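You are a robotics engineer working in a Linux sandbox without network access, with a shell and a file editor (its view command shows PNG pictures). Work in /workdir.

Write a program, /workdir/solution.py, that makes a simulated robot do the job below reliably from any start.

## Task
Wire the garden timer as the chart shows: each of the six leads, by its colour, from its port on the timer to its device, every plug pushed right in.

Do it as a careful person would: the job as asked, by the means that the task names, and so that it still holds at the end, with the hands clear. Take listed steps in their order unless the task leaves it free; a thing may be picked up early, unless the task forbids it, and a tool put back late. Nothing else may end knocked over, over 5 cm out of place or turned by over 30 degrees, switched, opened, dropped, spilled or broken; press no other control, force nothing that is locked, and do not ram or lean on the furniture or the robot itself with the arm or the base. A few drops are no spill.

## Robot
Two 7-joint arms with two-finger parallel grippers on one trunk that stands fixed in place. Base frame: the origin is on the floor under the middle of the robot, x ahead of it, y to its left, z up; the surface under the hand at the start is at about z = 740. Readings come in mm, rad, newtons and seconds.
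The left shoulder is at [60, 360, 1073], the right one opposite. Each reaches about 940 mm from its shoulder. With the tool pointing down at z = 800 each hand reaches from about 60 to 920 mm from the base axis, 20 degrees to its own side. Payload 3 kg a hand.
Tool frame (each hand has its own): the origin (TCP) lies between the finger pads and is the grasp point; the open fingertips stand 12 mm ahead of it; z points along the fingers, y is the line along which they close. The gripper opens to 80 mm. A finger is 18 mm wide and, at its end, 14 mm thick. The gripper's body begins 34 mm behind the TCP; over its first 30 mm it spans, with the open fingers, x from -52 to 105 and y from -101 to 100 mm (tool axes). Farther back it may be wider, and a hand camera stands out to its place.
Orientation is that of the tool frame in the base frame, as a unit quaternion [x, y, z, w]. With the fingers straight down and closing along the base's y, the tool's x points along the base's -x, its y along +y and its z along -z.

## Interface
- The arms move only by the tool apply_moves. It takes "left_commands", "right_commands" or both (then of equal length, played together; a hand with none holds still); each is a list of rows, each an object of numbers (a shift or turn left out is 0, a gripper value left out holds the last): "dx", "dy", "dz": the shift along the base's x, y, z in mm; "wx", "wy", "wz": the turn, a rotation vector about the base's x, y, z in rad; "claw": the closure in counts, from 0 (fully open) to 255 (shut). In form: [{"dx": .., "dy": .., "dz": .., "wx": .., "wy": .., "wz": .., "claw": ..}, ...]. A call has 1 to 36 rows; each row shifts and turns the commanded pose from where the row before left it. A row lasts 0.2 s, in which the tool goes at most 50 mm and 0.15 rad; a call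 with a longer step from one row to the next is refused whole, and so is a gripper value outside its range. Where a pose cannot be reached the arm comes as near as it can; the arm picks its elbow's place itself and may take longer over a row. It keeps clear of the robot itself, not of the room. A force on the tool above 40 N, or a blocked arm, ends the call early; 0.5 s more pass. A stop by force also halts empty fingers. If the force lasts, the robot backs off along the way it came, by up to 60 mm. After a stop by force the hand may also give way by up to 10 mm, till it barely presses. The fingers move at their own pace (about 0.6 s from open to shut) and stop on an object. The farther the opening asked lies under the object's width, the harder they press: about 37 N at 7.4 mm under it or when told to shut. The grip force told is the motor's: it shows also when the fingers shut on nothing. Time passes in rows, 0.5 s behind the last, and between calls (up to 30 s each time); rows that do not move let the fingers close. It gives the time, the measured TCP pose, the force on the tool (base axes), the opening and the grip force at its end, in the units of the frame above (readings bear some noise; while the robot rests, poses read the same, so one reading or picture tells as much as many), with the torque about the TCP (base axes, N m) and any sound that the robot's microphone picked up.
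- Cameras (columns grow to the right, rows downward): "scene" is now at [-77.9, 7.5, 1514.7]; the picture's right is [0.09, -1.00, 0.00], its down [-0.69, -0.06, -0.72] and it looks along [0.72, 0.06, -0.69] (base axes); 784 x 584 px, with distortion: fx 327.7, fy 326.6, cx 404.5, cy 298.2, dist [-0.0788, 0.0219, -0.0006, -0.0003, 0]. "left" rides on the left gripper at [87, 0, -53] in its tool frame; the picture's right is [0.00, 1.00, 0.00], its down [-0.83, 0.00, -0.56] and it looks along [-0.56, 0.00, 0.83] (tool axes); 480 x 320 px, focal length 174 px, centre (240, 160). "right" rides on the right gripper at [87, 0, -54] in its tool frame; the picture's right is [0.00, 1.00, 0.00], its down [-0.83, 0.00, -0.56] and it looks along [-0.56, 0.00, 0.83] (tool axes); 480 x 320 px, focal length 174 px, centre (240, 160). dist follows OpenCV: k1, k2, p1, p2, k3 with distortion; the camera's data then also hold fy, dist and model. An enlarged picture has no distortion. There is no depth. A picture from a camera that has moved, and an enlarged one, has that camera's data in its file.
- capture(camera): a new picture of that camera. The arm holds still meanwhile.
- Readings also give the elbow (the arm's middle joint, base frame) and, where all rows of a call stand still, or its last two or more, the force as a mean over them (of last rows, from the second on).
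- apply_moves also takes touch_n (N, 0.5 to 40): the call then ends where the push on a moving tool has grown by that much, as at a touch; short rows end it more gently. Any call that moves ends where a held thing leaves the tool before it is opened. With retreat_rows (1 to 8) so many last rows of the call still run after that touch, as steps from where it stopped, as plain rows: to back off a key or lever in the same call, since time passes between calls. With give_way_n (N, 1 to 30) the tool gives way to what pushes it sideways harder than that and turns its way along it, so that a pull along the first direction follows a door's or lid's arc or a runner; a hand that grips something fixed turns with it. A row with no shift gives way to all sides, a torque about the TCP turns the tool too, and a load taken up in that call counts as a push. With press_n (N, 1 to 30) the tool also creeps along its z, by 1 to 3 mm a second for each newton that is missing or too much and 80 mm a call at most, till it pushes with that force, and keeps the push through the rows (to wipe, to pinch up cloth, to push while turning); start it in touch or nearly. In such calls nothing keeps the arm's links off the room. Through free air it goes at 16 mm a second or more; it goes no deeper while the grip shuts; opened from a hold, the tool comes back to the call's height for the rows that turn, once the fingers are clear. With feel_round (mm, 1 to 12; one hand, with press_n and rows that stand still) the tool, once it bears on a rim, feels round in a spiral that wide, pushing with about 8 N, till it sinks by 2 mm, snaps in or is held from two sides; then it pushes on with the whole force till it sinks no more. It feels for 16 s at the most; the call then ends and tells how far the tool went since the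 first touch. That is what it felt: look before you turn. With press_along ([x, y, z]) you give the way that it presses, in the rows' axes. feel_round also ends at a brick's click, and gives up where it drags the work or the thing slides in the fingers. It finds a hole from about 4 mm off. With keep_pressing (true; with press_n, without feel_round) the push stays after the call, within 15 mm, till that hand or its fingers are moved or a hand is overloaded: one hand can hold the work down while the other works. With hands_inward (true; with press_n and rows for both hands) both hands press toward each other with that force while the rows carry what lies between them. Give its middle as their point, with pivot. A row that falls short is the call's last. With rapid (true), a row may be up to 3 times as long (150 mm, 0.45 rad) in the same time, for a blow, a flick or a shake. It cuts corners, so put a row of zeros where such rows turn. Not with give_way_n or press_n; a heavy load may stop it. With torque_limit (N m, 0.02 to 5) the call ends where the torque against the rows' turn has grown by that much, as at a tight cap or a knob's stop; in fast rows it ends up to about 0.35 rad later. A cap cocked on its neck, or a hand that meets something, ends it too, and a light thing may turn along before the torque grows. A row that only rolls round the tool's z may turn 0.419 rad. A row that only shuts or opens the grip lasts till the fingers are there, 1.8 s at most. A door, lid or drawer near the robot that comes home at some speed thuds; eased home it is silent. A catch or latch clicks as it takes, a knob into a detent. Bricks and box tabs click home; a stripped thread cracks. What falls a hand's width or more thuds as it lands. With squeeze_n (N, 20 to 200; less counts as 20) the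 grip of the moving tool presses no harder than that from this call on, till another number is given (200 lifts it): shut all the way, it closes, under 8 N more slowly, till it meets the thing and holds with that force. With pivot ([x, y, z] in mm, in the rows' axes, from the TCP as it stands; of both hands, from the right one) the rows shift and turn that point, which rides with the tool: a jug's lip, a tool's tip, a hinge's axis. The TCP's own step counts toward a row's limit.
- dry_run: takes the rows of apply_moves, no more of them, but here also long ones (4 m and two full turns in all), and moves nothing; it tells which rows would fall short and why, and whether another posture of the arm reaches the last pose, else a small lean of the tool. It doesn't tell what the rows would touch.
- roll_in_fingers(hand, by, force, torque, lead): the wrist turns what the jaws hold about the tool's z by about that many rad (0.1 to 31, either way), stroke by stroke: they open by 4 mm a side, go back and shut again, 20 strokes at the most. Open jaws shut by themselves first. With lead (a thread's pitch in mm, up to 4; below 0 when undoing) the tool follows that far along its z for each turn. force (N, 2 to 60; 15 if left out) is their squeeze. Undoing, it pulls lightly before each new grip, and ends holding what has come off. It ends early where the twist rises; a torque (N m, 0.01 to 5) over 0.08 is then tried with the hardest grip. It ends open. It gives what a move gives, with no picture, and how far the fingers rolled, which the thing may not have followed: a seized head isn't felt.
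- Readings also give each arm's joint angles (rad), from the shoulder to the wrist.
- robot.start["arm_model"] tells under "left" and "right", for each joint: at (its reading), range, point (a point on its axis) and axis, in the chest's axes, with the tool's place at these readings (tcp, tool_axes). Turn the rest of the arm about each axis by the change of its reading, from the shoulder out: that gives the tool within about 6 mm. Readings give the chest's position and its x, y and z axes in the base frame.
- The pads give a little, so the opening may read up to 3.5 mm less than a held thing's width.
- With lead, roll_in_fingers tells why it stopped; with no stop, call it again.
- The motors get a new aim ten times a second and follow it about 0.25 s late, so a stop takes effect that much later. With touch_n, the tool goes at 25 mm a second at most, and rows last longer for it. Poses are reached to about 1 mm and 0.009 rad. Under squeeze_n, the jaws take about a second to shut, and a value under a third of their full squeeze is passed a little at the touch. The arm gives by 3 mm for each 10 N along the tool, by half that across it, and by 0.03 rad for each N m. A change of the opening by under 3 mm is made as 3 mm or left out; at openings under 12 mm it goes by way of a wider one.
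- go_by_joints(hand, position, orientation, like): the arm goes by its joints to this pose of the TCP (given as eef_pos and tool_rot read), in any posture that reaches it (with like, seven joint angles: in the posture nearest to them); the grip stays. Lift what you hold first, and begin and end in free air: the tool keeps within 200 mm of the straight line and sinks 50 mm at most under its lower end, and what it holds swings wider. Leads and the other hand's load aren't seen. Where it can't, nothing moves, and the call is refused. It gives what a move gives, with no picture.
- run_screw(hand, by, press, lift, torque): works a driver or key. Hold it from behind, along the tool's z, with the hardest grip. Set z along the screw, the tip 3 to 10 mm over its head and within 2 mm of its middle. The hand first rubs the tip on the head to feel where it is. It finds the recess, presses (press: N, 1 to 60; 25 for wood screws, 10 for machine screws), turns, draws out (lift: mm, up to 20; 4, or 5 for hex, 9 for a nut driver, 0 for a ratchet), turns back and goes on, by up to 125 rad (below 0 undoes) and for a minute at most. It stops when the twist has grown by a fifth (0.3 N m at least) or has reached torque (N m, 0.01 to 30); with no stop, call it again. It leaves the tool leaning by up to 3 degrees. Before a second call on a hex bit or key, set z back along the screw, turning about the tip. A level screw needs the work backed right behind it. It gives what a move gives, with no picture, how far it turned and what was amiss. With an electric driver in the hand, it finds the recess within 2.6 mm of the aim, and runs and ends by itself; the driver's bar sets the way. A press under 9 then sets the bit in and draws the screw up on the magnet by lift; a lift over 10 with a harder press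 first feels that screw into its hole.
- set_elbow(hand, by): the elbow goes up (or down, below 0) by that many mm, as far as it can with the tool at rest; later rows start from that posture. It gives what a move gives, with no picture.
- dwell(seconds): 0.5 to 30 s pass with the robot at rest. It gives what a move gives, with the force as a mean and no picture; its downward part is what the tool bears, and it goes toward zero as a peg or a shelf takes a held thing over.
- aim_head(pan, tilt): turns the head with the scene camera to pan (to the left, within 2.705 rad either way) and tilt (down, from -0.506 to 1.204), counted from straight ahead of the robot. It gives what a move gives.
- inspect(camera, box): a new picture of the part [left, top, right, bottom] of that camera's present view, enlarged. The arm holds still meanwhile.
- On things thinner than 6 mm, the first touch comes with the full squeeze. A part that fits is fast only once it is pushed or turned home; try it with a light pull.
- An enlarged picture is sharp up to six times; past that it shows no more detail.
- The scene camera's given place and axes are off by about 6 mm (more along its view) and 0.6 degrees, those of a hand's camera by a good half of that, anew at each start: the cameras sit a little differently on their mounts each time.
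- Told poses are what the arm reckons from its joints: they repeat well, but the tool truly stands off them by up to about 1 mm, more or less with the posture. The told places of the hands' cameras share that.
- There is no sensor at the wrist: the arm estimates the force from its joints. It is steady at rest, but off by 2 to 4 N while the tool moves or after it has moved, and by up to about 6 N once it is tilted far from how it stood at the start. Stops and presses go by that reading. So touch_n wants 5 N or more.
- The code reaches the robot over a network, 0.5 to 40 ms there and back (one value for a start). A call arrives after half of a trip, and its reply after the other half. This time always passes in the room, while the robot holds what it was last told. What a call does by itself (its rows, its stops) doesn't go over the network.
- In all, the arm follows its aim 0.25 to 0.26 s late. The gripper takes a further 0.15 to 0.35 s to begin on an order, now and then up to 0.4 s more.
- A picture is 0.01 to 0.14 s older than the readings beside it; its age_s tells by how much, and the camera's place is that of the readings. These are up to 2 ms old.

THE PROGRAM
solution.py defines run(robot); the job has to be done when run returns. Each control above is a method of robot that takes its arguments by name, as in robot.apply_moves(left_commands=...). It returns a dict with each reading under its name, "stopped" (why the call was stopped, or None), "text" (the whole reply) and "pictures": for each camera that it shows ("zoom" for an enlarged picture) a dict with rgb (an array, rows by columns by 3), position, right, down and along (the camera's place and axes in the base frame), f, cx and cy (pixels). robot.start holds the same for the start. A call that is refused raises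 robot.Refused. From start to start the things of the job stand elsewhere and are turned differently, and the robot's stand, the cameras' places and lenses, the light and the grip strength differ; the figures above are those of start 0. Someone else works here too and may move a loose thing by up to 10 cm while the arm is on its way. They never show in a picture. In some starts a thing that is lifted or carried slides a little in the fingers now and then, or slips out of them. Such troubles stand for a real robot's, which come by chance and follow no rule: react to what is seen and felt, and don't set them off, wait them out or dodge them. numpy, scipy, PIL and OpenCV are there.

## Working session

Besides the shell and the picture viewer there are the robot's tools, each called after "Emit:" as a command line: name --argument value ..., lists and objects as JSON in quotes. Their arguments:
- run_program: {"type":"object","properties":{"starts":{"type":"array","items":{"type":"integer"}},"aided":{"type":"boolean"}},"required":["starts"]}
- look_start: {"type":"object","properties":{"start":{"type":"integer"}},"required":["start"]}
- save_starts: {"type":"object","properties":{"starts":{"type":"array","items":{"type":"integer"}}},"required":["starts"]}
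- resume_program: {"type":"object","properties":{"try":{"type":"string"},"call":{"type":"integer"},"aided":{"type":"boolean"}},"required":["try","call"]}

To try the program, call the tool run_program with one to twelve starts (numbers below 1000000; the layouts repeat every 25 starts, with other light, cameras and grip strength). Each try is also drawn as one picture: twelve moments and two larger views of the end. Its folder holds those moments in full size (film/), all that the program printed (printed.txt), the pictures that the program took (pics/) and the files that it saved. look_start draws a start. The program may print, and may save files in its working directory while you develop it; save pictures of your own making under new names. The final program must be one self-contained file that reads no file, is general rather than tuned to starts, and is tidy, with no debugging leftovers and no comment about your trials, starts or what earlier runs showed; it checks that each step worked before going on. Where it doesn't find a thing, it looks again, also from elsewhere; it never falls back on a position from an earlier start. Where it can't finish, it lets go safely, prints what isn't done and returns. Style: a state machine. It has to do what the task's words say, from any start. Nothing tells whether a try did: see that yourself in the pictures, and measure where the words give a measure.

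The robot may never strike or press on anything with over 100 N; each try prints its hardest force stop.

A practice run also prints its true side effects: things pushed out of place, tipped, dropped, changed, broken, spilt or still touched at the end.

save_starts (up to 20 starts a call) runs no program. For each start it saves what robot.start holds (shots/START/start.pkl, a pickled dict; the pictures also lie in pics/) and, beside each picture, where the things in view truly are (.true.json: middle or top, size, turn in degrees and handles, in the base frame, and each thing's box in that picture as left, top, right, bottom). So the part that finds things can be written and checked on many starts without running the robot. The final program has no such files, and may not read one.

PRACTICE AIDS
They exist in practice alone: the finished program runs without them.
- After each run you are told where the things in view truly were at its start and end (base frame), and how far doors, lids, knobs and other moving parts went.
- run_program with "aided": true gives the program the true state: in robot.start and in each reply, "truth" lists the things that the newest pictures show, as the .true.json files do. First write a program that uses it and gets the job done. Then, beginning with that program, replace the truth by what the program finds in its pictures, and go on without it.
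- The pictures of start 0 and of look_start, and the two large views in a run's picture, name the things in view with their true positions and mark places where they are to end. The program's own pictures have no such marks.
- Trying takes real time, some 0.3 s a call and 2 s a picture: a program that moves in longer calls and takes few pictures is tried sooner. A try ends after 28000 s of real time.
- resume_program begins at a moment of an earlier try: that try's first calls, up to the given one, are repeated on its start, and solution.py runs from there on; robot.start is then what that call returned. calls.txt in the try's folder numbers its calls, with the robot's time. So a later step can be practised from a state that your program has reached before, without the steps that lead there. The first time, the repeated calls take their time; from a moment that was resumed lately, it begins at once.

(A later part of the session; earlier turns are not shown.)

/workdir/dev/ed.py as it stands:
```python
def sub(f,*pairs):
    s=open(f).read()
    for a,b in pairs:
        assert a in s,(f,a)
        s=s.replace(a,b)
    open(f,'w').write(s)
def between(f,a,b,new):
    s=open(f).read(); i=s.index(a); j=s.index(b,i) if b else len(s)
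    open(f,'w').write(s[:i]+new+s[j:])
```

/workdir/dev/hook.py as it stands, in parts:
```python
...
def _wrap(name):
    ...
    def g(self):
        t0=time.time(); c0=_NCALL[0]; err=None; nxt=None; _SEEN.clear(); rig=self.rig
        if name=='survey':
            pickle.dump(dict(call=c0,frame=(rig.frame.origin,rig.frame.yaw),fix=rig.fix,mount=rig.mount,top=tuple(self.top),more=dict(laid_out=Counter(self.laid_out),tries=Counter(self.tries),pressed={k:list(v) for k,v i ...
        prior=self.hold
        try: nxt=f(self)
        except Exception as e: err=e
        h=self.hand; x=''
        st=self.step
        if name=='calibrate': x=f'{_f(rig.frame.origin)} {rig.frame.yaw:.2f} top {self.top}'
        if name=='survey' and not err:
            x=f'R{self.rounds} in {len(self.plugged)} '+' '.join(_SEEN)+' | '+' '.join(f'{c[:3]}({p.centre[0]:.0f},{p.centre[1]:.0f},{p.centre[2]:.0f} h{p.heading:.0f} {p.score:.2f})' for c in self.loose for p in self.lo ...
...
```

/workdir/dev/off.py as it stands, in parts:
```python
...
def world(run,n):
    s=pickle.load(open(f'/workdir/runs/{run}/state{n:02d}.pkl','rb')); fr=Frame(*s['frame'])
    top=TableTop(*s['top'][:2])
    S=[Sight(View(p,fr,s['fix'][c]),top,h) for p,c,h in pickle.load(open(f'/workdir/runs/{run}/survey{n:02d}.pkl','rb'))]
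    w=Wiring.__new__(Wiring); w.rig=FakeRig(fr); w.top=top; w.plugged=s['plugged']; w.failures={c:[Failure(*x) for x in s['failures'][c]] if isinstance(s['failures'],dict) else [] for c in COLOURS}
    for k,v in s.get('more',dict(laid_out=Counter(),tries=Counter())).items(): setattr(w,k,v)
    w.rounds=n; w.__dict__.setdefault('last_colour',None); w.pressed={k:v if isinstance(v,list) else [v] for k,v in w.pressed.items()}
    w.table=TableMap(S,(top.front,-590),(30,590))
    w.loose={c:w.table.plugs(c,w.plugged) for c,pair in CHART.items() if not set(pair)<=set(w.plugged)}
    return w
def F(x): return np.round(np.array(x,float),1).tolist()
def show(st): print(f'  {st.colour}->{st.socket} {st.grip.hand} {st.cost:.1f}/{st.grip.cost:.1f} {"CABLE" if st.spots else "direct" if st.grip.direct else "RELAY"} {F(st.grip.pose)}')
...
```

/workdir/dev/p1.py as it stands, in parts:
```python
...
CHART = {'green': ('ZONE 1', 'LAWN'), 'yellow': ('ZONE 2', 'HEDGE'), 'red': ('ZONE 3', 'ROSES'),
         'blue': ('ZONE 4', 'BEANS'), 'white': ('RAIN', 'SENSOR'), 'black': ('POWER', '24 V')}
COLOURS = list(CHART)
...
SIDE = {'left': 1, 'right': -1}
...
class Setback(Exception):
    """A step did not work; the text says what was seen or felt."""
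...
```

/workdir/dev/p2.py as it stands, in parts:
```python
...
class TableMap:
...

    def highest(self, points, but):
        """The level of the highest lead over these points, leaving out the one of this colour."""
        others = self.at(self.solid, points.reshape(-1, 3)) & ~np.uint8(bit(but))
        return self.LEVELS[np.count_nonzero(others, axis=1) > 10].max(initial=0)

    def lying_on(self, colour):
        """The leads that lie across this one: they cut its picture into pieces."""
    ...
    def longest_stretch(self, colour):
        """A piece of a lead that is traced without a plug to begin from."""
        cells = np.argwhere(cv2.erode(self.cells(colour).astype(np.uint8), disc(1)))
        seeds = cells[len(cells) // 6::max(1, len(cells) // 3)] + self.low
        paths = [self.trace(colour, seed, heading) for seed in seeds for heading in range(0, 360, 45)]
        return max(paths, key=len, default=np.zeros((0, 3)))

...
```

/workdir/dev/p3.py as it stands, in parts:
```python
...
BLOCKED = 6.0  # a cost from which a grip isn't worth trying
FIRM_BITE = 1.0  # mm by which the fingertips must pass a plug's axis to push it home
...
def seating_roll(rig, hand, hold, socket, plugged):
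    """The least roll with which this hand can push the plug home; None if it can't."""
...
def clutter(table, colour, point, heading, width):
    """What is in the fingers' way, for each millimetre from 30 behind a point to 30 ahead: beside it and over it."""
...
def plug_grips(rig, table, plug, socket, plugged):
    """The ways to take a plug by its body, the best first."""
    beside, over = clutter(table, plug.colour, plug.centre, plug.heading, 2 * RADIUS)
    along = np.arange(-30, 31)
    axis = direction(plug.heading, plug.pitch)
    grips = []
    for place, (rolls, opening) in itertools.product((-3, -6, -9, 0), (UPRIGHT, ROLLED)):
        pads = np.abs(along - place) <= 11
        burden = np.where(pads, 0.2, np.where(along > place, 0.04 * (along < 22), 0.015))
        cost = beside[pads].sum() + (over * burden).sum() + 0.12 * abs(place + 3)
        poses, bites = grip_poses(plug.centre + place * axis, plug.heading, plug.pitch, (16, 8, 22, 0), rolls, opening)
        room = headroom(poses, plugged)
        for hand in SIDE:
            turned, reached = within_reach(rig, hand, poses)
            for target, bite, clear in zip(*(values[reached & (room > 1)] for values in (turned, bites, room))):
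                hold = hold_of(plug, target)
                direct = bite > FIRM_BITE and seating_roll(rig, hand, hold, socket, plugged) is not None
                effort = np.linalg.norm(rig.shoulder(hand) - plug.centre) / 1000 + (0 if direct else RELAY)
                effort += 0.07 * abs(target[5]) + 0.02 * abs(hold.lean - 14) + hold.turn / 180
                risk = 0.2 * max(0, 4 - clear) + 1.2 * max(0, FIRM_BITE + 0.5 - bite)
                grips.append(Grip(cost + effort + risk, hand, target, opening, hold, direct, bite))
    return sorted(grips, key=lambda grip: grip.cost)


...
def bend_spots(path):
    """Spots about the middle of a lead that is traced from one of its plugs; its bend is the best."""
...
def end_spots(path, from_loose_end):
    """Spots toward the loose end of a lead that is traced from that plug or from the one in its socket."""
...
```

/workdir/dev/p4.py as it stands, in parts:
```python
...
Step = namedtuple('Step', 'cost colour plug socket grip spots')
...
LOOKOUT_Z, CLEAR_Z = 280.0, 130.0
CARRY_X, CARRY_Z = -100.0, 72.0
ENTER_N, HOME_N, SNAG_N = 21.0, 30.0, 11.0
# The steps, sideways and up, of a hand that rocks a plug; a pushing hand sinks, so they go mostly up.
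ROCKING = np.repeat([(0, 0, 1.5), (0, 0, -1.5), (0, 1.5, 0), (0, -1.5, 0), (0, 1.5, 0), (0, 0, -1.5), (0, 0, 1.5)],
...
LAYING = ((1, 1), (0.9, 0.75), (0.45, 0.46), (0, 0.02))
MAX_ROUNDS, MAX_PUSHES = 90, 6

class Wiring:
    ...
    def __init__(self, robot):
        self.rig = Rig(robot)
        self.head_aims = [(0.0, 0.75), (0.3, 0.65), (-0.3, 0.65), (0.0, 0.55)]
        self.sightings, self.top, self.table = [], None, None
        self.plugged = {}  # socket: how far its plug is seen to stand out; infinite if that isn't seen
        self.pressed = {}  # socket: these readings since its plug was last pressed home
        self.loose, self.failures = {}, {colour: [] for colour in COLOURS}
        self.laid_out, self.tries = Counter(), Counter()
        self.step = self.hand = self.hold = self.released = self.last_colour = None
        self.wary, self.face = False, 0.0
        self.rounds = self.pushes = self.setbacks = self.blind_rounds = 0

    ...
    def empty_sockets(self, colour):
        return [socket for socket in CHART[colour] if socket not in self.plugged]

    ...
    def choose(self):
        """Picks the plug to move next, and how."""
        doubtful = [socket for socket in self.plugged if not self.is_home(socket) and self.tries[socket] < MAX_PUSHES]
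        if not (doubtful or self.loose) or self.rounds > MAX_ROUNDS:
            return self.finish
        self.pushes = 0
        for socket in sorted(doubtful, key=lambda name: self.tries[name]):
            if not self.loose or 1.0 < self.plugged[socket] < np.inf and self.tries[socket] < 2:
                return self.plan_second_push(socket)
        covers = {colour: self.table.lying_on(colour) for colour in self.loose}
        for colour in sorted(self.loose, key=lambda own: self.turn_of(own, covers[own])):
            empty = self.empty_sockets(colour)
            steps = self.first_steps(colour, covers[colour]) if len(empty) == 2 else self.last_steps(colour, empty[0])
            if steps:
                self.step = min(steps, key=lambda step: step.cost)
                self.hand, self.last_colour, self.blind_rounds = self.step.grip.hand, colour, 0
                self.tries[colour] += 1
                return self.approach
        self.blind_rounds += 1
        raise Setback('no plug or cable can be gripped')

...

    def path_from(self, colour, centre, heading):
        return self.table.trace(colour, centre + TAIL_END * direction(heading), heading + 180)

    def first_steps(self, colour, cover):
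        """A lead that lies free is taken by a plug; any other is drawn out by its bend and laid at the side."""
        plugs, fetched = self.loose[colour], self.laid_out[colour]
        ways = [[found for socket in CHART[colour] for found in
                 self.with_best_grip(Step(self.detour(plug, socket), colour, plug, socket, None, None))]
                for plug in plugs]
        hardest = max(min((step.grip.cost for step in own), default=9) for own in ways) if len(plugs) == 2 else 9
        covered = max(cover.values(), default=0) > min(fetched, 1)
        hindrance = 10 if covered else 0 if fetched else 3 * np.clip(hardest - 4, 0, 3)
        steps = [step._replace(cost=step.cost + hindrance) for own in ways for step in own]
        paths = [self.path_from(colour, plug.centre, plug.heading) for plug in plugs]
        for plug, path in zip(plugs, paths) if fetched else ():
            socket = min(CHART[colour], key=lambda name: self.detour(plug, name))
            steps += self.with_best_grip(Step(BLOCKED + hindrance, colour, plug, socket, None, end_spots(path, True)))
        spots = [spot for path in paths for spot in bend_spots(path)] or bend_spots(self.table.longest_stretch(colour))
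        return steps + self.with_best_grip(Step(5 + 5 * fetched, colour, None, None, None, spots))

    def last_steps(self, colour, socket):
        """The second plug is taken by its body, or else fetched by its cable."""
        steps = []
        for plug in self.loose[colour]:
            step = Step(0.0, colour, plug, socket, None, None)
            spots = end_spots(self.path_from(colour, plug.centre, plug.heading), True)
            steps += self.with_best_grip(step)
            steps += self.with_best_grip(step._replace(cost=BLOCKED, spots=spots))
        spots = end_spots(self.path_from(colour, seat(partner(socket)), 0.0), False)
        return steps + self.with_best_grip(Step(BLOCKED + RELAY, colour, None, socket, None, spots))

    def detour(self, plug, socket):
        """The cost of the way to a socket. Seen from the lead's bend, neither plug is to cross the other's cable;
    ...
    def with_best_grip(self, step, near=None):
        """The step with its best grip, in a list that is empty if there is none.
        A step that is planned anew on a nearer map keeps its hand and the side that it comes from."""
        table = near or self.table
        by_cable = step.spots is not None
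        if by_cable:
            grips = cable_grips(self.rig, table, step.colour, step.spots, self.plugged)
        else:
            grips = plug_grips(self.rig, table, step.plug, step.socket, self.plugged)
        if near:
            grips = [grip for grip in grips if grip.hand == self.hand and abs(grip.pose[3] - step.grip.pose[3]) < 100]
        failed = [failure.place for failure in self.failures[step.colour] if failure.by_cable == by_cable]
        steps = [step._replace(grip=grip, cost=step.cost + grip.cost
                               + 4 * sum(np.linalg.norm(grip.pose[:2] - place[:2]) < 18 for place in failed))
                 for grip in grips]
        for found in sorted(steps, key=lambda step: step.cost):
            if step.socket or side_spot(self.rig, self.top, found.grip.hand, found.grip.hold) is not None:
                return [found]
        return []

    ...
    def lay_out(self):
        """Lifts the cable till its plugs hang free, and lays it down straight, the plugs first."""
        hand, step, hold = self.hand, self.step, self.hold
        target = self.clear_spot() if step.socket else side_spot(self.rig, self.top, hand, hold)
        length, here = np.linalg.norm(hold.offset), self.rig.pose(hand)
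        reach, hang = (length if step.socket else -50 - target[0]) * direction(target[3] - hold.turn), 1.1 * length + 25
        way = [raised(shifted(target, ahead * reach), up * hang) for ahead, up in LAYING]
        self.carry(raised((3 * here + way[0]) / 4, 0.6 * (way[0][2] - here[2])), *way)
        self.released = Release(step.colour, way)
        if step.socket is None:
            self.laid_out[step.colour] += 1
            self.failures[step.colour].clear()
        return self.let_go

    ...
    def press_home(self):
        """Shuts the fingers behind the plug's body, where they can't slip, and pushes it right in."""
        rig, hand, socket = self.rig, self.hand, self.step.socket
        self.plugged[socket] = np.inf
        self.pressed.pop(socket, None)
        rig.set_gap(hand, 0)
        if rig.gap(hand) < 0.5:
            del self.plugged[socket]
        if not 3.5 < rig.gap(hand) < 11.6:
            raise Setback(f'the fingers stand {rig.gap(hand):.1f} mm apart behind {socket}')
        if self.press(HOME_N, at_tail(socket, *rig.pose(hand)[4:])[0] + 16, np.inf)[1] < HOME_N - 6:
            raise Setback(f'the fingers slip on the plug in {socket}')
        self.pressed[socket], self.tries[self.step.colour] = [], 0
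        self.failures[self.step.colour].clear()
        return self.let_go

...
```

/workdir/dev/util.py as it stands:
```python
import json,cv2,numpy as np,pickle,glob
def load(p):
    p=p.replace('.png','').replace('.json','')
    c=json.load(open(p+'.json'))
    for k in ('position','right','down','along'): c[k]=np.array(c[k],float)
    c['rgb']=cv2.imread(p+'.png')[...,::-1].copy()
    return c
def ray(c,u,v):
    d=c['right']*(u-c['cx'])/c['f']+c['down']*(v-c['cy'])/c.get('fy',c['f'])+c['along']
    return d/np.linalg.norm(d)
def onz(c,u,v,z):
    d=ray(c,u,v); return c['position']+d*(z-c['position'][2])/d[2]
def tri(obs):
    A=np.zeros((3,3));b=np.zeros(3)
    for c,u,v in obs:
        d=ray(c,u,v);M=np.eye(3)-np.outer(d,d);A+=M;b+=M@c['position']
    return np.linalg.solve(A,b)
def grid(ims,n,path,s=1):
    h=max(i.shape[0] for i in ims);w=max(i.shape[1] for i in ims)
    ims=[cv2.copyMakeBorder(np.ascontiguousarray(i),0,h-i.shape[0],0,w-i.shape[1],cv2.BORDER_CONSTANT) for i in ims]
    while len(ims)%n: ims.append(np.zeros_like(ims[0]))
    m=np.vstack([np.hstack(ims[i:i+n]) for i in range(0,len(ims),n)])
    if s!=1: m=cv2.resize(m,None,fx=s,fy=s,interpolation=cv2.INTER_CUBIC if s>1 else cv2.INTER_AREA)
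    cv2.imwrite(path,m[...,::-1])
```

View /workdir/dev/v/a.png

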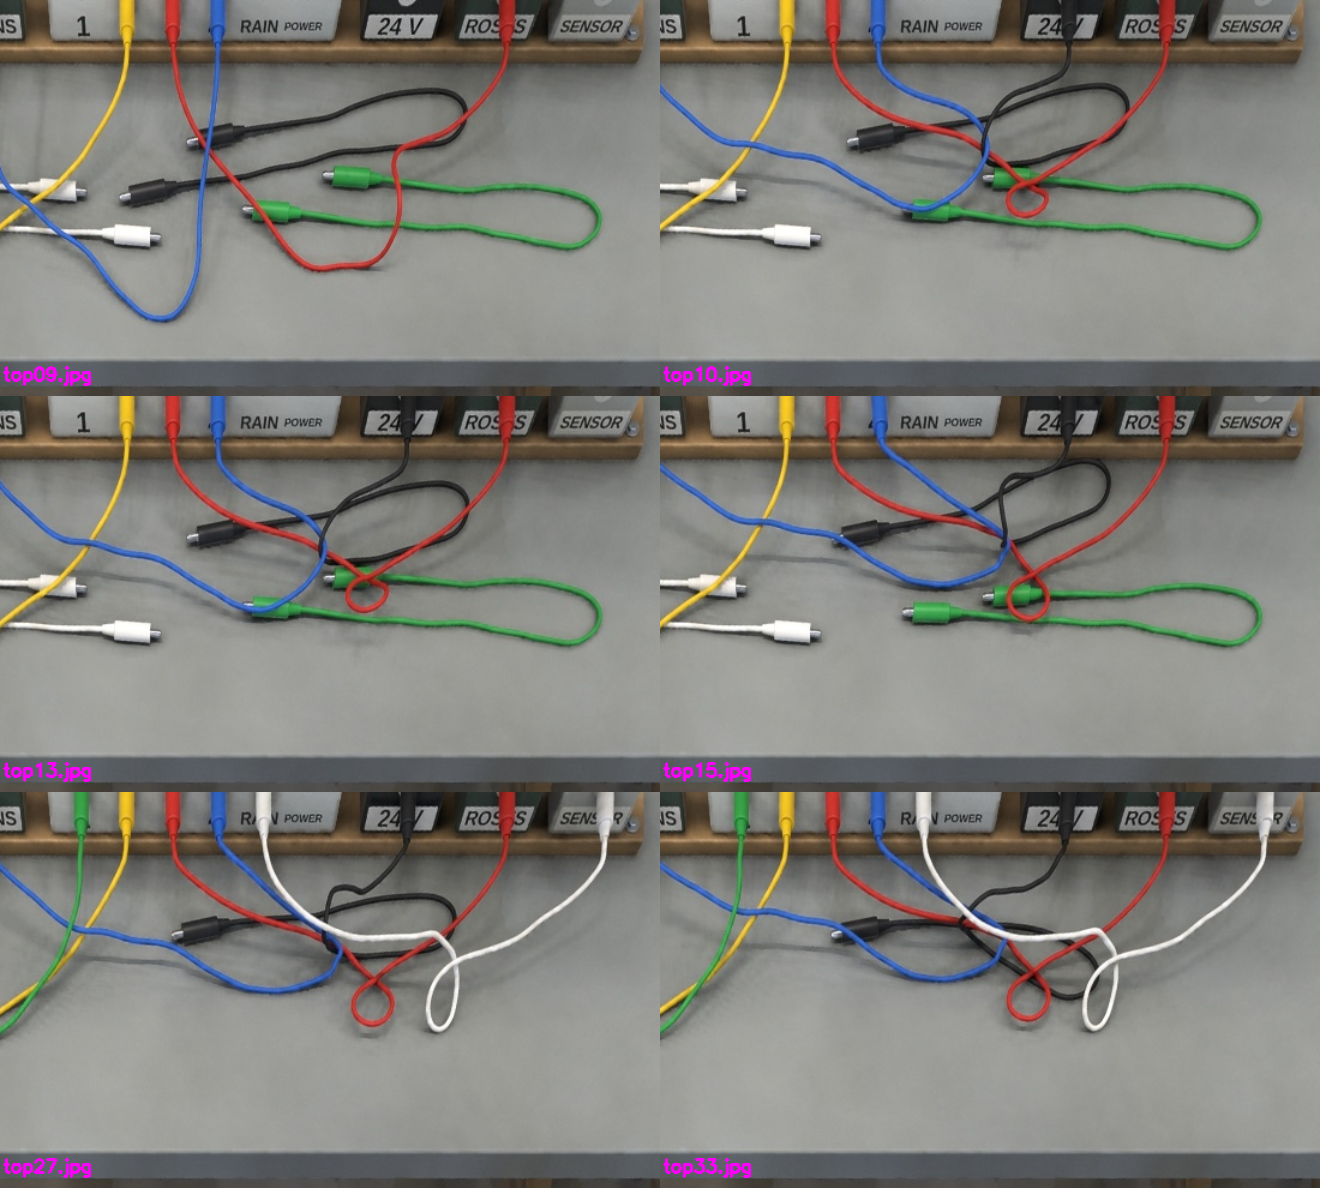

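```bash
cd /workdir/dev && cat > t13.py <<'E'
from off import *
for a in sys.argv[1:]:
    run,n,c=a.split(':'); w=world(run,int(n)); print(a)
    for p in w.loose[c]:
        b,o=clutter(w.table,c,p.centre,p.heading,12); al=np.arange(-30,31); pads=np.abs(al+3)<=11
        print('   plug',F(p.centre),round(p.heading),'beside %.1f over %d'%(b[pads].sum(),o[pads].sum()))
        for s in w.empty_sockets(c)[:1]:
            for g in plug_grips(w.rig,w.table,p,s,w.plugged)[:1]: print('     ',round(g.cost,1),g.hand,F(g.pose),g.direct,round(g.bite,1))
E
timeout 550 python3 t13.py 032_start58:9:black 032_start58:10:black 032_start58:15:black 032_start58:27:black 032_start58:33:black 032_start58:45:black 029_start8:11:black; cd ..; dev/brief.sh 032_start50 032_start54 032_start55 032_start59 032_start61 032_start57| grep -B1 -A1 -E '!|==|P.*P|P.*lay_down' | cut -c1-185
```

```text
032_start58:9:black
   plug [-115.3, 37.4, 6.0] 101 beside 0.0 over 0
      1.7 right [-115.7, 34.2, 14.7, 101.4, 0.0, -7.0] True 3.3
   plug [-69.3, -19.6, 6.0] 102 beside 4.1 over 79
      19.4 left [-70.2, -27.2, 17.5, -78.3, 8.0, 12.0] False 0.1
032_start58:10:black
   plug [-69.4, -20.9, 6.0] 100 beside 11.1 over 296
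      77.3 right [-73.4, -23.6, 19.4, 100.5, 8.0, -18.0] False -2.3
032_start58:15:black
   plug [-70.0, -7.2, 6.0] 102 beside 2.8 over 140
      40.8 left [-73.7, -6.1, 18.5, -78.4, 8.0, 15.0] False -1.1
032_start58:27:black
   plug [-70.3, -7.0, 6.0] 102 beside 4.4 over 148
      40.9 left [-73.9, -5.9, 18.5, -78.4, 8.0, 15.0] False -1.1
032_start58:33:black
   plug [-70.4, -7.1, 6.0] 100 beside 4.9 over 149
      44.8 left [-74.0, -5.9, 18.5, -79.6, 8.0, 15.0] False -1.1
032_start58:45:black
   plug [-70.1, -6.7, 6.0] 97 beside 6.4 over 163
      48.4 left [-74.2, -3.2, 19.4, -83.3, 16.0, 15.0] False -2.4
029_start8:11:black
   plug [-88.6, -25.4, 6.0] 102 beside 2.0 over 184
      39.0 right [-90.8, -25.8, 16.4, 102.3, 0.0, -12.0] True 1.4
== 032_start50

--
#377 R10 in 5  blue->BEANS left 0.9/0.9 direct [-193,-323,14,-76,16,0] ~0.9d P(-1.1,24)0.99/2.9 H(-0.3,34)
#426 R11 in 6 blu169:-1.8 whi-54:-2.3 whi-325:-2.7 black->None right 18.3/13.3 BEND [-105,-257,14,75,16,0] ~12.8B !take:the fingers stand 0.0 mm apart on the black lead
#451 R12 in 6 whi-54:-3.5 whi-325:0.7/-3.5 black->24 V right 20.9/10.8 RELAY [-39,-106,18,67,0,-18] ~9.2R !take:the fingers stand 5.9 mm apart on the black lead
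#476 R13 in 6 whi-54:-2.4 black->None right 21.9/16.9 BEND [-107,-283,12,86,0,0] !approach:the fingers have no room at the black lead
#497 R14 in 6 whi-54:-3.3 yellow->None left 6.8/1.8 BEND [-120,260,12,-169,0,0] ~1.8B lay_out
--
#575 R16 in 7 yel325:-1.2 yellow->ZONE 2 left 1.4/1.4 direct [-117,529,14,8,16,0] ~0.8d P(-1.5,26)0.99/-1.3 H(-0.4,30)
#624 R17 in 8 yel54:-1.9 whi-325:0.82/-3.2 black->None right 15.2/6.2 BEND [-107,-280,13,90,0,0] !approach:the fingers have no room at the black lead
#646 R18 in 8 whi-325:0.88/-2.5 black->None right 20.3/7.3 BEND [-106,-275,17,83,0,0] !approach:the fingers have no room at the black lead
#668 R19 in 8 whi-325:0.74/-3.2 green->None right 6.7/1.7 BEND [-128,-404,12,-9,0,0] ~1.7B lay_out
--
#833 R23 in 10 gre247:-2.1 blu-18:-1.4 black->None right 10.4/5.4 BEND [-165,-250,16,42,0,0] ~3.5B lay_out
#865 R24 in 10 whi-325:-3.0 black->POWER right 1.9/1.2 direct [-111,-504,14,6,16,0] ~1.1d P(-2.0,23)0.31/1.7 H(-0.4,31)
#914 R25 in 11 whi-54:-2.3 bla-90:-2.1 black->24 V right 0.8/0.8 direct [-74,-457,14,-67,16,0] ~0.8d P(-2.0,22)0.13/-0.6 H(-0.5,31)
#964 R26 in 12 whi-54:-3.1 bla-169:-2.7 
== 032_start54

--
#371 R9 in 6 yel54:-1.3 white->None left 7.1/2.1 BEND [-115,452,12,2,0,0] ~2.2B lay_out
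#404 R10 in 6  white->RAIN left 2.7/0.9 direct [-85,454,14,92,22,0] ~0.9d P(0.1,22)0.76/5.2 H !press_home:the fingers stand 2.1 mm apart behind RAIN
#448 R11 in 7 whi-54:0.31/-1.9 white->SENSOR left 3.5/3.5 RELAY [-123,357,15,88,-2,0] ~3.5R lay_down
#477 R12 in 7 whi-54:0.67/-4.1 white->SENSOR right 1.8/1.8 direct [-115,197,14,45,16,0] ~0.9d P(-2.1,22)0.75/-1.3 H(-0.5,32)
#526 R13 in 8 yel325:-0.8 red18:-1.0 whi-54:0.88/-1.9 whi-325:-3.0 black->None right 13.3/8.3 BEND [-86,-200,36,74,0,0] !approach:the fingers have no room at the black lead
#548 R14 in 8  black->24 V right 17.2/7.0 RELAY [-49,-105,17,86,0,-15] ~6.5R lay_down
#577 R15 in 8 whi-54:0.83/-3.0 green->None right 12.3/7.3 BEND [-109,-152,12,95,0,0] ~7.5B !take:the fingers met something beside the green lead
#602 R16 in 8 whi-54:0.81/-2.3 black->24 V right 11.8/0.7 direct [-171,-110,14,106,16,0] ~0.7d P(-2.8,22)0.14/5.0 H(-0.2,32)
#647 R17 in 9 bla-169:-2.3 black->POWER right 10.0/10.0 direct [-79,-41,16,81,0,-12] !approach:the fingers have no room at the black lead
#670 R18 in 9 whi-54:0.85/-3.1 black->POWER right 13.5/9.5 direct [-79,-41,16,81,0,-12] ~13.5d lay_down
#700 R19 in 9 whi-54:0.84/-1.8 black->POWER right 1.4/1.4 direct [-175,-78,14,80,16,0] ~0.7d P(-1.4,23)0.24/-0.7 H(-0.3,32)
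#747 R20 in 10 whi-54:-0.4 bla-90:-2.2 green->None right 9.1/4.1 BEND [-164,-293,12,143,0,0] ~2.1B !draw_out:the green lead was held up
#777 R21 in 10 whi-54:0.8 bla-90:0.37/-2.7 green->None right 9.6/4.6 BEND [-166,-239,12,79,0,0] ~4.3B !take:the fingers stand 6.6 mm apart on the green lead
#804 R22 in 10 bla-90:0.54/-2.5 green->None right 10.9/5.9 BEND [-136,-300,12,121,0,0] ~3.6B !draw_out:the green lead was held up
#834 R23 in 10 bla-169:0.54/-3.2 green->None right 9.8/4.8 BEND [-134,-298,12,113,0,0] ~4.3B !draw_out:the fingers stand 0.0 mm apart on the green lead
#862 R24 in 10 whi-54:0.1 bla-90:-1.7 bla-169:-2.5 green->ZONE 1 right 11.7/1.4 direct [-142,-50,15,103,8,-7] ~1.3d P(-1.2,23)1.00/-1.1 H(-0.5,30)
--
#1013 R28 in 12 whi-54:0.35/-0.4 whi-325:-3.0 
== 032_start55

--
#296 R8 in 4  black->24 V right 2.3/0.8 direct [-79,-472,14,-35,16,0] ~0.8d P(-1.5,21)0.12/2.6 H(4.0,30)
#341 R9 in 5 bla-169:-1.9 black->POWER right 0.7/0.7 direct [-110,-492,14,-60,16,0] ~0.7d P(-1.0,24)0.14/3.1 H(4.5,30)
#387 R10 in 6 bla-90:-2.6 white->RAIN left 14.9/4.5 RELAY [-92,192,16,-92,0,12] ~1.7d P(-2.1,25)0.75/5.5 H(4.8,30)
#432 R11 in 7 yel54:-1.9 whi-54:-2.7 white->SENSOR left 12.5/4.0 CABLE [-140,201,12,-204,0,0] ~4.0C lay_out
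#462 R12 in 7  white->SENSOR right 16.7/8.2 CABLE [-163,43,18,90,0,0] ~7.4C !take:the fingers stand 10.6 mm apart on the white lead
#488 R13 in 7  blue->ZONE 4 right 1.9/0.7 direct [-206,-168,14,100,16,0] ~0.7d P(-2.2,25)0.99/-0.2 H(2.0,35)
--
#609 R16 in 9 blu169:-2.8 white->SENSOR right 16.0/7.5 CABLE [-158,30,12,90,0,0] ~7.9C haul_in
#639 R17 in 9  white->SENSOR right 13.0/4.5 CABLE [-151,-191,12,144,0,0] ~4.1C lay_out !lay_out:the white lead was held up
#672 R18 in 9  white->SENSOR left 3.3/3.3 RELAY [-200,-83,14,-104,16,0] ~3.3R lay_down
#702 R19 in 9  white->SENSOR right 0.9/0.9 direct [-170,-221,12,-84,0,0] ~0.8d P(-1.7,25)0.72/10.0 lay_down
#745 R20 in 9  white->SENSOR right 1.7/1.7 direct [-75,-322,15,-31,8,7] ~1.6d P(-2.4,24)0.59/0.0 H(4.6,31)
--
#950 R25 in 12 gre247:-3.1 bla-90:-1.8 
== 032_start59

--
#358 R10 in 4 red18:-2.6 red-247:-2.0 black->24 V right 2.2/0.8 direct [-86,-457,14,-29,16,0] ~0.8d P(-1.1,24)0.17/3.2 H(-0.2,32)
#403 R11 in 5 blu-18:-3.0 bla-169:-1.7 black->POWER right 0.7/0.7 direct [-113,-514,14,-50,16,0] ~0.7d P(-2.1,25)0.28/1.7 H(-0.4,34)
#453 R12 in 6 bla-90:-1.6 yellow->None left 6.7/1.7 BEND [-210,413,12,16,0,0] ~1.8B lay_out
--
#740 R19 in 10 yel325:-1.2 whi-325:-2.1 green->None right 6.9/1.9 BEND [-184,-300,12,-15,0,0] ~1.9B lay_out
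#773 R20 in 10 yel325:-2.0 green->ZONE 1 right 2.7/0.8 direct [-91,-458,14,-32,16,0] ~0.8d P(-0.0,22)0.99/7.1 lay_down
#819 R21 in 10  green->ZONE 1 right 1.5/0.8 direct [-136,-331,14,-85,16,0] ~0.7d P(-1.7,22)0.98/0.2 H(1.0,31)
--
#916 R23 in 12 gre247:-2.3 
== 032_start61

--
#184 R5 in 2  black->24 V right 2.3/0.8 direct [-85,-455,14,-31,16,0] ~0.8d P(-1.5,24)0.15/4.5 H(-0.4,32)
#230 R6 in 3 bla-169:-2.6 black->POWER right 0.8/0.8 direct [-121,-506,14,-58,16,0] ~0.8d P(-2.0,24)0.18/0.3 H(-0.5,30)
#279 R7 in 4 bla-90:-2.8 red->None left 6.8/1.8 BEND [-74,227,12,-2,0,0] ~1.8B lay_out
--
#387 R10 in 5  red->ROSES right 0.9/0.9 direct [-75,211,14,2,16,0] ~0.9d P(-1.7,21)0.95/-1.5 H(-0.7,32)
#435 R11 in 6 red-247:-2.5 white->RAIN right 2.0/0.8 direct [-158,48,13,-68,8,0] ~0.8d P(1.7,22)0.88/10.8 P(0.6,23)0.79/9.1 P(-0.1,21)0.81/10.4 lay_down
#490 R12 in 6  blue->ZONE 4 right 1.6/1.3 direct [-163,-203,14,105,16,0] ~1.1d P(-3.0,23)0.99/0.3 H(-0.4,31)
--
#589 R14 in 8 blu169:-2.2 white->None right 9.1/4.1 BEND [-251,-5,12,-0,0,0] ~4.1B lay_out
#624 R15 in 8  white->SENSOR right 6.3/5.1 direct [-142,-481,31,12,20,0] !approach:the white plug isn't seen where it was
#647 R16 in 8  white->SENSOR right 7.6/5.3 direct [-126,-498,14,12,16,0] ~1.5d !take:the fingers met something beside the white lead
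#673 R17 in 8  white->SENSOR right 8.5/2.5 CABLE [-203,-511,12,10,0,0] ~2.3C lay_out
#703 R18 in 8  white->SENSOR right 3.3/2.1 direct [-150,-436,14,1,16,0] ~0.7d P(-1.1,24)0.78/3.2 H(-0.6,33)
#751 R19 in 9 whi-325:-3.4 white->RAIN right 0.8/0.8 direct [-121,-483,14,-88,16,0] ~0.8d P(1.1,22)0.90/9.0 P(-3.3,23)0.68/-1.3 H(-0.7,31)
#811 R20 in 10 whi-54:-3.6 green->None right 9.0/4.0 BEND [-251,-243,12,34,0,0] ~4.0B lay_out
--
#978 R24 in 12 gre247:-2.5 
== 032_start57

--
#63 R2 in 0  black->24 V right 2.3/0.8 direct [-87,-461,14,-29,16,0] ~0.8d P(-1.5,23)0.20/0.7 H(2.6,31)
#104 R3 in 1 bla-169:-2.5 black->POWER right 0.8/0.8 direct [-110,-517,14,-53,16,0] ~0.8d P(-2.5,24)0.26/2.2 H(4.9,33)
#147 R4 in 2 bla-90:-2.5 blue->None right 6.7/1.7 BEND [-218,-334,12,162,0,0] ~1.8B lay_out
--
#219 R6 in 3 blu-18:-2.3 blue->BEANS right 3.2/3.2 RELAY [-136,-387,14,-81,16,0] ~3.2R lay_down
#248 R7 in 3  blue->BEANS left 8.6/2.6 CABLE [-225,37,12,-25,0,0] ~2.2C lay_out !lay_out:the blue lead was held up
#277 R8 in 3  blue->BEANS left 1.2/1.2 direct [-105,-45,14,22,16,0] ~1.1d P(-1.6,24)0.98/-0.7 H(5.3,31)
```

```bash
cd /workdir/dev && mkdir -p old5 && cp p?.py hook.py old5/ && python3 - <<'E'
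from ed import *
between('p4.py','''        covers = {colour: self.table.lying_on(colour) for colour in self.loose}
''','''    def path_from(self''','''        self.covers = {colour: self.table.lying_on(colour) for colour in self.loose}
        offers = itertools.chain([self.clearing_steps()], map(self.steps_for, sorted(self.loose, key=self.turn_of)))
        steps = next(filter(None, offers), None)
        if steps is None:
            self.blind_rounds += 1
            raise Setback('no plug or cable can be gripped')
        self.step = min(steps, key=lambda step: step.cost)
        self.hand, self.blind_rounds = self.step.grip.hand, 0
        self.tries[self.step.colour] += 1
        if self.step.socket:
            self.last_colour = self.step.colour
        return self.approach

    def begun(self, colour):
        return self.laid_out[colour] > 0 or len(self.empty_sockets(colour)) == 1

    def loose_leads_on(self, colour):
        return sum(votes // 2 for other, votes in self.covers[colour].items() if other in self.loose)

    def turn_of(self, colour):
        """A lead that is begun is finished, unless it keeps failing, and first on the side where another lies
        nearest to the board. Else the topmost goes first, and of equals the one nearest to the board or to the
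        table's edge, where it would be hard to get at later."""
        begun, (x, y) = self.begun(colour), self.table.middle_of(colour)
        others = [self.table.middle_of(other) for other in self.loose if begun and not self.begun(other)]
        need = max((other_x for other_x, other_y in others if other_y * y > 0), default=self.top.front)
        return (self.tries[colour] // 8, not begun, not (begun and colour == self.last_colour), -need,
                self.loose_leads_on(colour), -abs(x - (self.top.front - 30) / 2))

    def clearing_steps(self):
        """Between two leads, one that lies near the board is laid at a free side, before wired ones cover it."""
        free = [hand for hand in SIDE if self.waiting.get(hand) not in self.loose]
        if self.last_colour in self.loose or not free:
            return []
        steps = []
        for colour in self.loose:
            x = self.table.middle_of(colour)[0]
            if x > CLEARED_X and self.tries[colour] < 2 and not (self.begun(colour) or self.loose_leads_on(colour)):
                steps += self.bend_steps(colour, -x / 20)
        return [step for step in steps if step.grip.hand in free and step.grip.cost < 4.5]

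    def steps_for(self, colour):
        empty = self.empty_sockets(colour)
        return self.first_steps(colour) if len(empty) == 2 else self.last_steps(colour, empty[0])

''')
between('p4.py','''    def first_steps(self''','''    def last_steps(self''','''    def bend_steps(self, colour, cost):
        """A whole lead is pinched about its middle."""
        paths = [self.path_from(colour, plug.centre, plug.heading) for plug in self.loose[colour]]
        spots = [spot for path in paths for spot in bend_spots(path)] or bend_spots(self.table.longest_stretch(colour))
        return self.with_best_grip(Step(cost, colour, None, None, None, spots))

    def first_steps(self, colour):
        """A lead that lies free is taken by a plug; any other is drawn out by its bend and laid at the side."""
        plugs, fetched = self.loose[colour], self.laid_out[colour]
        ways = [[found for socket in CHART[colour] for found in
                 self.with_best_grip(Step(self.detour(plug, socket), colour, plug, socket, None, None))]
                for plug in plugs]
        hardest = max(min((step.grip.cost for step in own), default=9) for own in ways) if len(plugs) == 2 else 9
        covered = max(self.covers[colour].values(), default=0) > min(fetched, 1)
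        hindrance = 10 if covered else 0 if fetched else 3 * np.clip(hardest - 4, 0, 3)
        steps = [step._replace(cost=step.cost + hindrance) for own in ways for step in own]
        for plug in plugs if fetched else ():
            socket = min(CHART[colour], key=lambda name: self.detour(plug, name))
            spots = end_spots(self.path_from(colour, plug.centre, plug.heading), True)
            steps += self.with_best_grip(Step(BLOCKED + hindrance, colour, plug, socket, None, spots))
        return steps + self.bend_steps(colour, 5 + 5 * fetched)

''')
sub('p4.py',
('''        steps = [step._replace(grip=grip, cost=step.cost + grip.cost
''','''        steps = [step._replace(grip=grip, cost=step.cost + grip.cost + 1.5 * len(failed)
'''),
('''        self.loose, self.failures = {}, {colour: [] for colour in COLOURS}
''','''        self.waiting = {}  # hand: the lead that it laid at its side of the table last
        self.loose, self.covers, self.failures = {}, {}, {colour: [] for colour in COLOURS}
'''),
('''            self.laid_out[step.colour] += 1
''','''            self.waiting[hand] = step.colour
            self.laid_out[step.colour] += 1
'''),
('''        self.pressed[socket], self.tries[self.step.colour] = [], 0
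        self.failures[self.step.colour].clear()
''','''        self.pressed[socket] = []
        if self.pushes:
            self.tries[self.step.colour] = 0
            self.failures[self.step.colour].clear()
'''),
('''CARRY_X, CARRY_Z = -100.0, 72.0
''','''CARRY_X, CARRY_Z = -100.0, 72.0
CLEARED_X = -150.0  # leads that lie nearer to the board than this are laid aside early
'''),
('MAX_ROUNDS, MAX_PUSHES = 90, 6','MAX_ROUNDS, MAX_PUSHES = 120, 6'))
sub('p2.py',
('''    def highest(self, points, but):
''','''    def middle_of(self, colour):
        cells = np.argwhere(self.cells(colour))
        return self.low + (np.median(cells, axis=0) if len(cells) else np.divide(self.shape, 2))

    def highest(self, points, but):
'''))
sub('p3.py',
('''        cost = beside[pads].sum() + (over * burden).sum() + 0.12 * abs(place + 3)
''','''        covered = (over * burden).sum()
        cost = beside[pads].sum() + min(covered, BLOCKED + covered / 5) + 0.12 * abs(place + 3)
'''),
('''                direct = bite > FIRM_BITE and seating_roll(rig, hand, hold, socket, plugged) is not None
''','''                direct = (bite > FIRM_BITE and covered < BLOCKED
                          and seating_roll(rig, hand, hold, socket, plugged) is not None)
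'''))
sub('hook.py',('last_colour=self.last_colour)','last_colour=self.last_colour,waiting=dict(self.waiting))'))
sub('off.py',("w.__dict__.setdefault('last_colour',None);","w.__dict__.setdefault('last_colour',None); w.__dict__.setdefault('waiting',{}); w.blind_rounds=0;"))
E
cat > t9.py <<'E'
from off import *
for run,n in [a.split(':') for a in sys.argv[1:]]:
    w=world(run,int(n)); w.pressed={s:[-1] for s in w.plugged}; w.plugged={s:-1 for s in w.plugged}
    t=time.time(); w.choose(); 
    print(run,n,' '.join(f'{c[:3]}{np.round(w.table.middle_of(c)).astype(int).tolist()}u{w.loose_leads_on(c)}'+''.join(f'b{s.grip.cost:.1f}' for s in w.bend_steps(c,0)) for c in sorted(w.loose,key=w.turn_of)))
    show(w.step)
E
(timeout 570 python3 t9.py 032_start5{0,1,2,3,4,5}:1 > /tmp/a.txt 2>&1 & timeout 570 python3 t9.py 032_start5{6,7,8,9}:1 032_start6{0,1}:1 032_start58:15 032_start58:33 > /tmp/b.txt 2>&1; wait); cat /tmp/a.txt /tmp/b.txt
```

```text
032_start50 1 red[-64, 203]u0b1.8 blu[-196, -273]u0b1.7 whi[-194, 105]u0b2.0 yel[-122, 113]u0b1.9 bla[-71, -154]u1b3.6 gre[-129, -252]u1b1.7
  red->None left 5.0/1.8 CABLE [-61.9, 344.2, 12.0, 6.8, 0.0, 0.0]
032_start51 1 gre[-156, -109]u0b3.4 blu[-191, -201]u1b3.5 red[-89, 168]u2b3.8 bla[-111, -203]u2b3.5 yel[-158, 196]u2b3.0 whi[-126, 172]u2b6.1
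  green->ZONE 1 right 1.0/0.7 direct [-130.7, -57.5, 14.0, 94.8, 16.0, 0.0]
032_start52 1 bla[-54, -184]u0b2.4 red[-54, 244]u0b1.8 yel[-186, 192]u0b1.8 whi[-117, 241]u0b1.9 blu[-208, -200]u1b2.8 gre[-144, -186]u1b3.8
  red->None left 4.5/1.8 CABLE [-85.3, 387.8, 12.0, -168.6, 0.0, 0.0]
032_start53 1 gre[-72, -251]u0b2.0 red[-75, 212]u0b1.6 yel[-200, 214]u0b2.2 blu[-186, -175]u0b2.6 bla[-115, -115]u0b2.1 whi[-91, 226]u1b1.9
  red->None left 5.4/1.6 CABLE [-157.3, 321.3, 12.0, -114.5, 0.0, 0.0]
032_start54 1 blu[-220, -163]u0b1.8 red[-78, 172]u0b1.9 yel[-182, 234]u0b1.8 gre[-106, -163]u0b4.1 whi[-131, 250]u0b1.9 bla[-73, -148]u1b2.4
  red->None left 5.8/1.9 CABLE [-68.3, 313.2, 12.0, 15.1, 0.0, 0.0]
032_start55 1 whi[-71, 345]u0 yel[-205, 146]u0b1.6 red[-78, 140]u0b1.8 bla[-79, -152]u0b2.7 blu[-179, -288]u0b2.0 gre[-114, -206]u0b1.8
  red->None left 5.7/1.8 CABLE [-148.7, 273.1, 12.0, -155.8, 0.0, 0.0]
032_start56 1 red[-56, 228]u0b1.9 yel[-216, 176]u0b2.2 blu[-197, -218]u0b1.8 gre[-116, -154]u0b3.2 whi[-131, 183]u0b1.9 bla[-67, -233]u1b1.8
  red->None left 4.7/1.9 CABLE [-76.4, 367.0, 12.0, -156.9, 0.0, 0.0]
032_start57 1 bla[-77, -218]u0b1.8 blu[-202, -185]u0b1.7 yel[-183, 238]u0b1.7 whi[-122, 136]u0b2.2 gre[-134, -166]u0b1.7 red[-61, 196]u1b1.6
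  black->None right 5.7/1.8 CABLE [-68.6, -359.3, 12.0, -5.1, 0.0, 0.0]
032_start58 1 red[-67, 245]u0b1.9 yel[-211, 116]u0b3.1 blu[-211, -245]u0b3.4 bla[-74, -88]u0b2.3 whi[-127, 172]u0b2.0 gre[-130, -182]u0b1.6
  red->None left 5.2/1.9 CABLE [-87.3, 384.6, 12.0, -162.4, 0.0, 0.0]
032_start59 1 red[-54, 184]u0b1.8 blu[-218, -168]u0b2.8 bla[-85, -189]u0b1.9 yel[-178, 276]u0b3.5 gre[-141, -159]u0b1.6 whi[-123, 256]u1b4.1
  red->None left 4.5/1.8 CABLE [-78.9, 324.2, 12.0, 18.0, 0.0, 0.0]
032_start60 1 bla[-47, -187]u0 yel[-210, 211]u0b1.7 red[-76, 147]u0b1.7 blu[-195, -136]u0b1.8 whi[-133, 112]u0b1.9 gre[-134, -215]u0b1.9
  red->None left 5.5/1.7 CABLE [-120.7, 289.0, 12.0, -158.1, 0.0, 0.0]
032_start61 1 yel[-225, 144]u0b4.5 bla[-71, -189]u0b2.0 red[-103, 80]u0b1.8 whi[-173, 143]u0b1.8 blu[-165, -255]u0b3.4 gre[-136, -242]u1b3.5
  black->None right 5.5/2.0 CABLE [-58.9, -335.9, 12.0, -11.1, 0.0, 0.0]
032_start58 15 bla[-62, -124]u0b12.3 whi[-129, 179]u0b3.3 gre[-133, -196]u0b1.8
  black->POWER left 23.1/23.1 RELAY [-73.7, -6.1, 18.5, -78.4, 8.0, 15.0]
032_start58 33 bla[-70, -114]u0b7.9
  black->POWER left 25.7/25.7 RELAY [-74.0, -5.9, 18.5, -79.6, 8.0, 15.0]
```

```bash
cd /workdir/dev && python3 - <<'E'
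import cv2,numpy as np
W=1200
f=lambda i:cv2.resize(i,(W,int(i.shape[0]*W/i.shape[1])))
cv2.imwrite('v/a.png',np.vstack([f(cv2.imread('/workdir/runs/'+n)) for n in ('032_start55/top01.jpg','032_start55/map01.png','032_start60/top01.jpg','032_start60/map01.png')]))
E
grep -h calibrate /workdir/runs/032_start55/log.txt | cut -c1-150; cd ..; dev/brief.sh 032_start60 | grep black | cut -c1-160
```

```text
#4 t20 25s calibrate [776.5, -0.1, 739.7] 0.02 top TableTop(front=-252.0, half_width=598.0) 
#36 R1 in 0  black->24 V right 12.3/2.1 direct [-80,-67,16,106,0,-12] ~2.1d lay_down
#462 R12 in 6 blu169:-2.6 black->None right 7.0/2.0 BEND [-173,-264,12,177,0,0] ~1.8B lay_out
#494 R13 in 6  black->24 V right 2.2/0.8 direct [-89,-455,14,-31,16,0] ~0.8d P(-2.4,21)0.18/1.1 H(-0.7,31)
#540 R14 in 7 bla-169:-2.2 black->POWER right 0.7/0.7 direct [-111,-509,14,-52,16,0] ~0.7d P(-1.9,21)0.29/0.6 H(-0.6,32)
```

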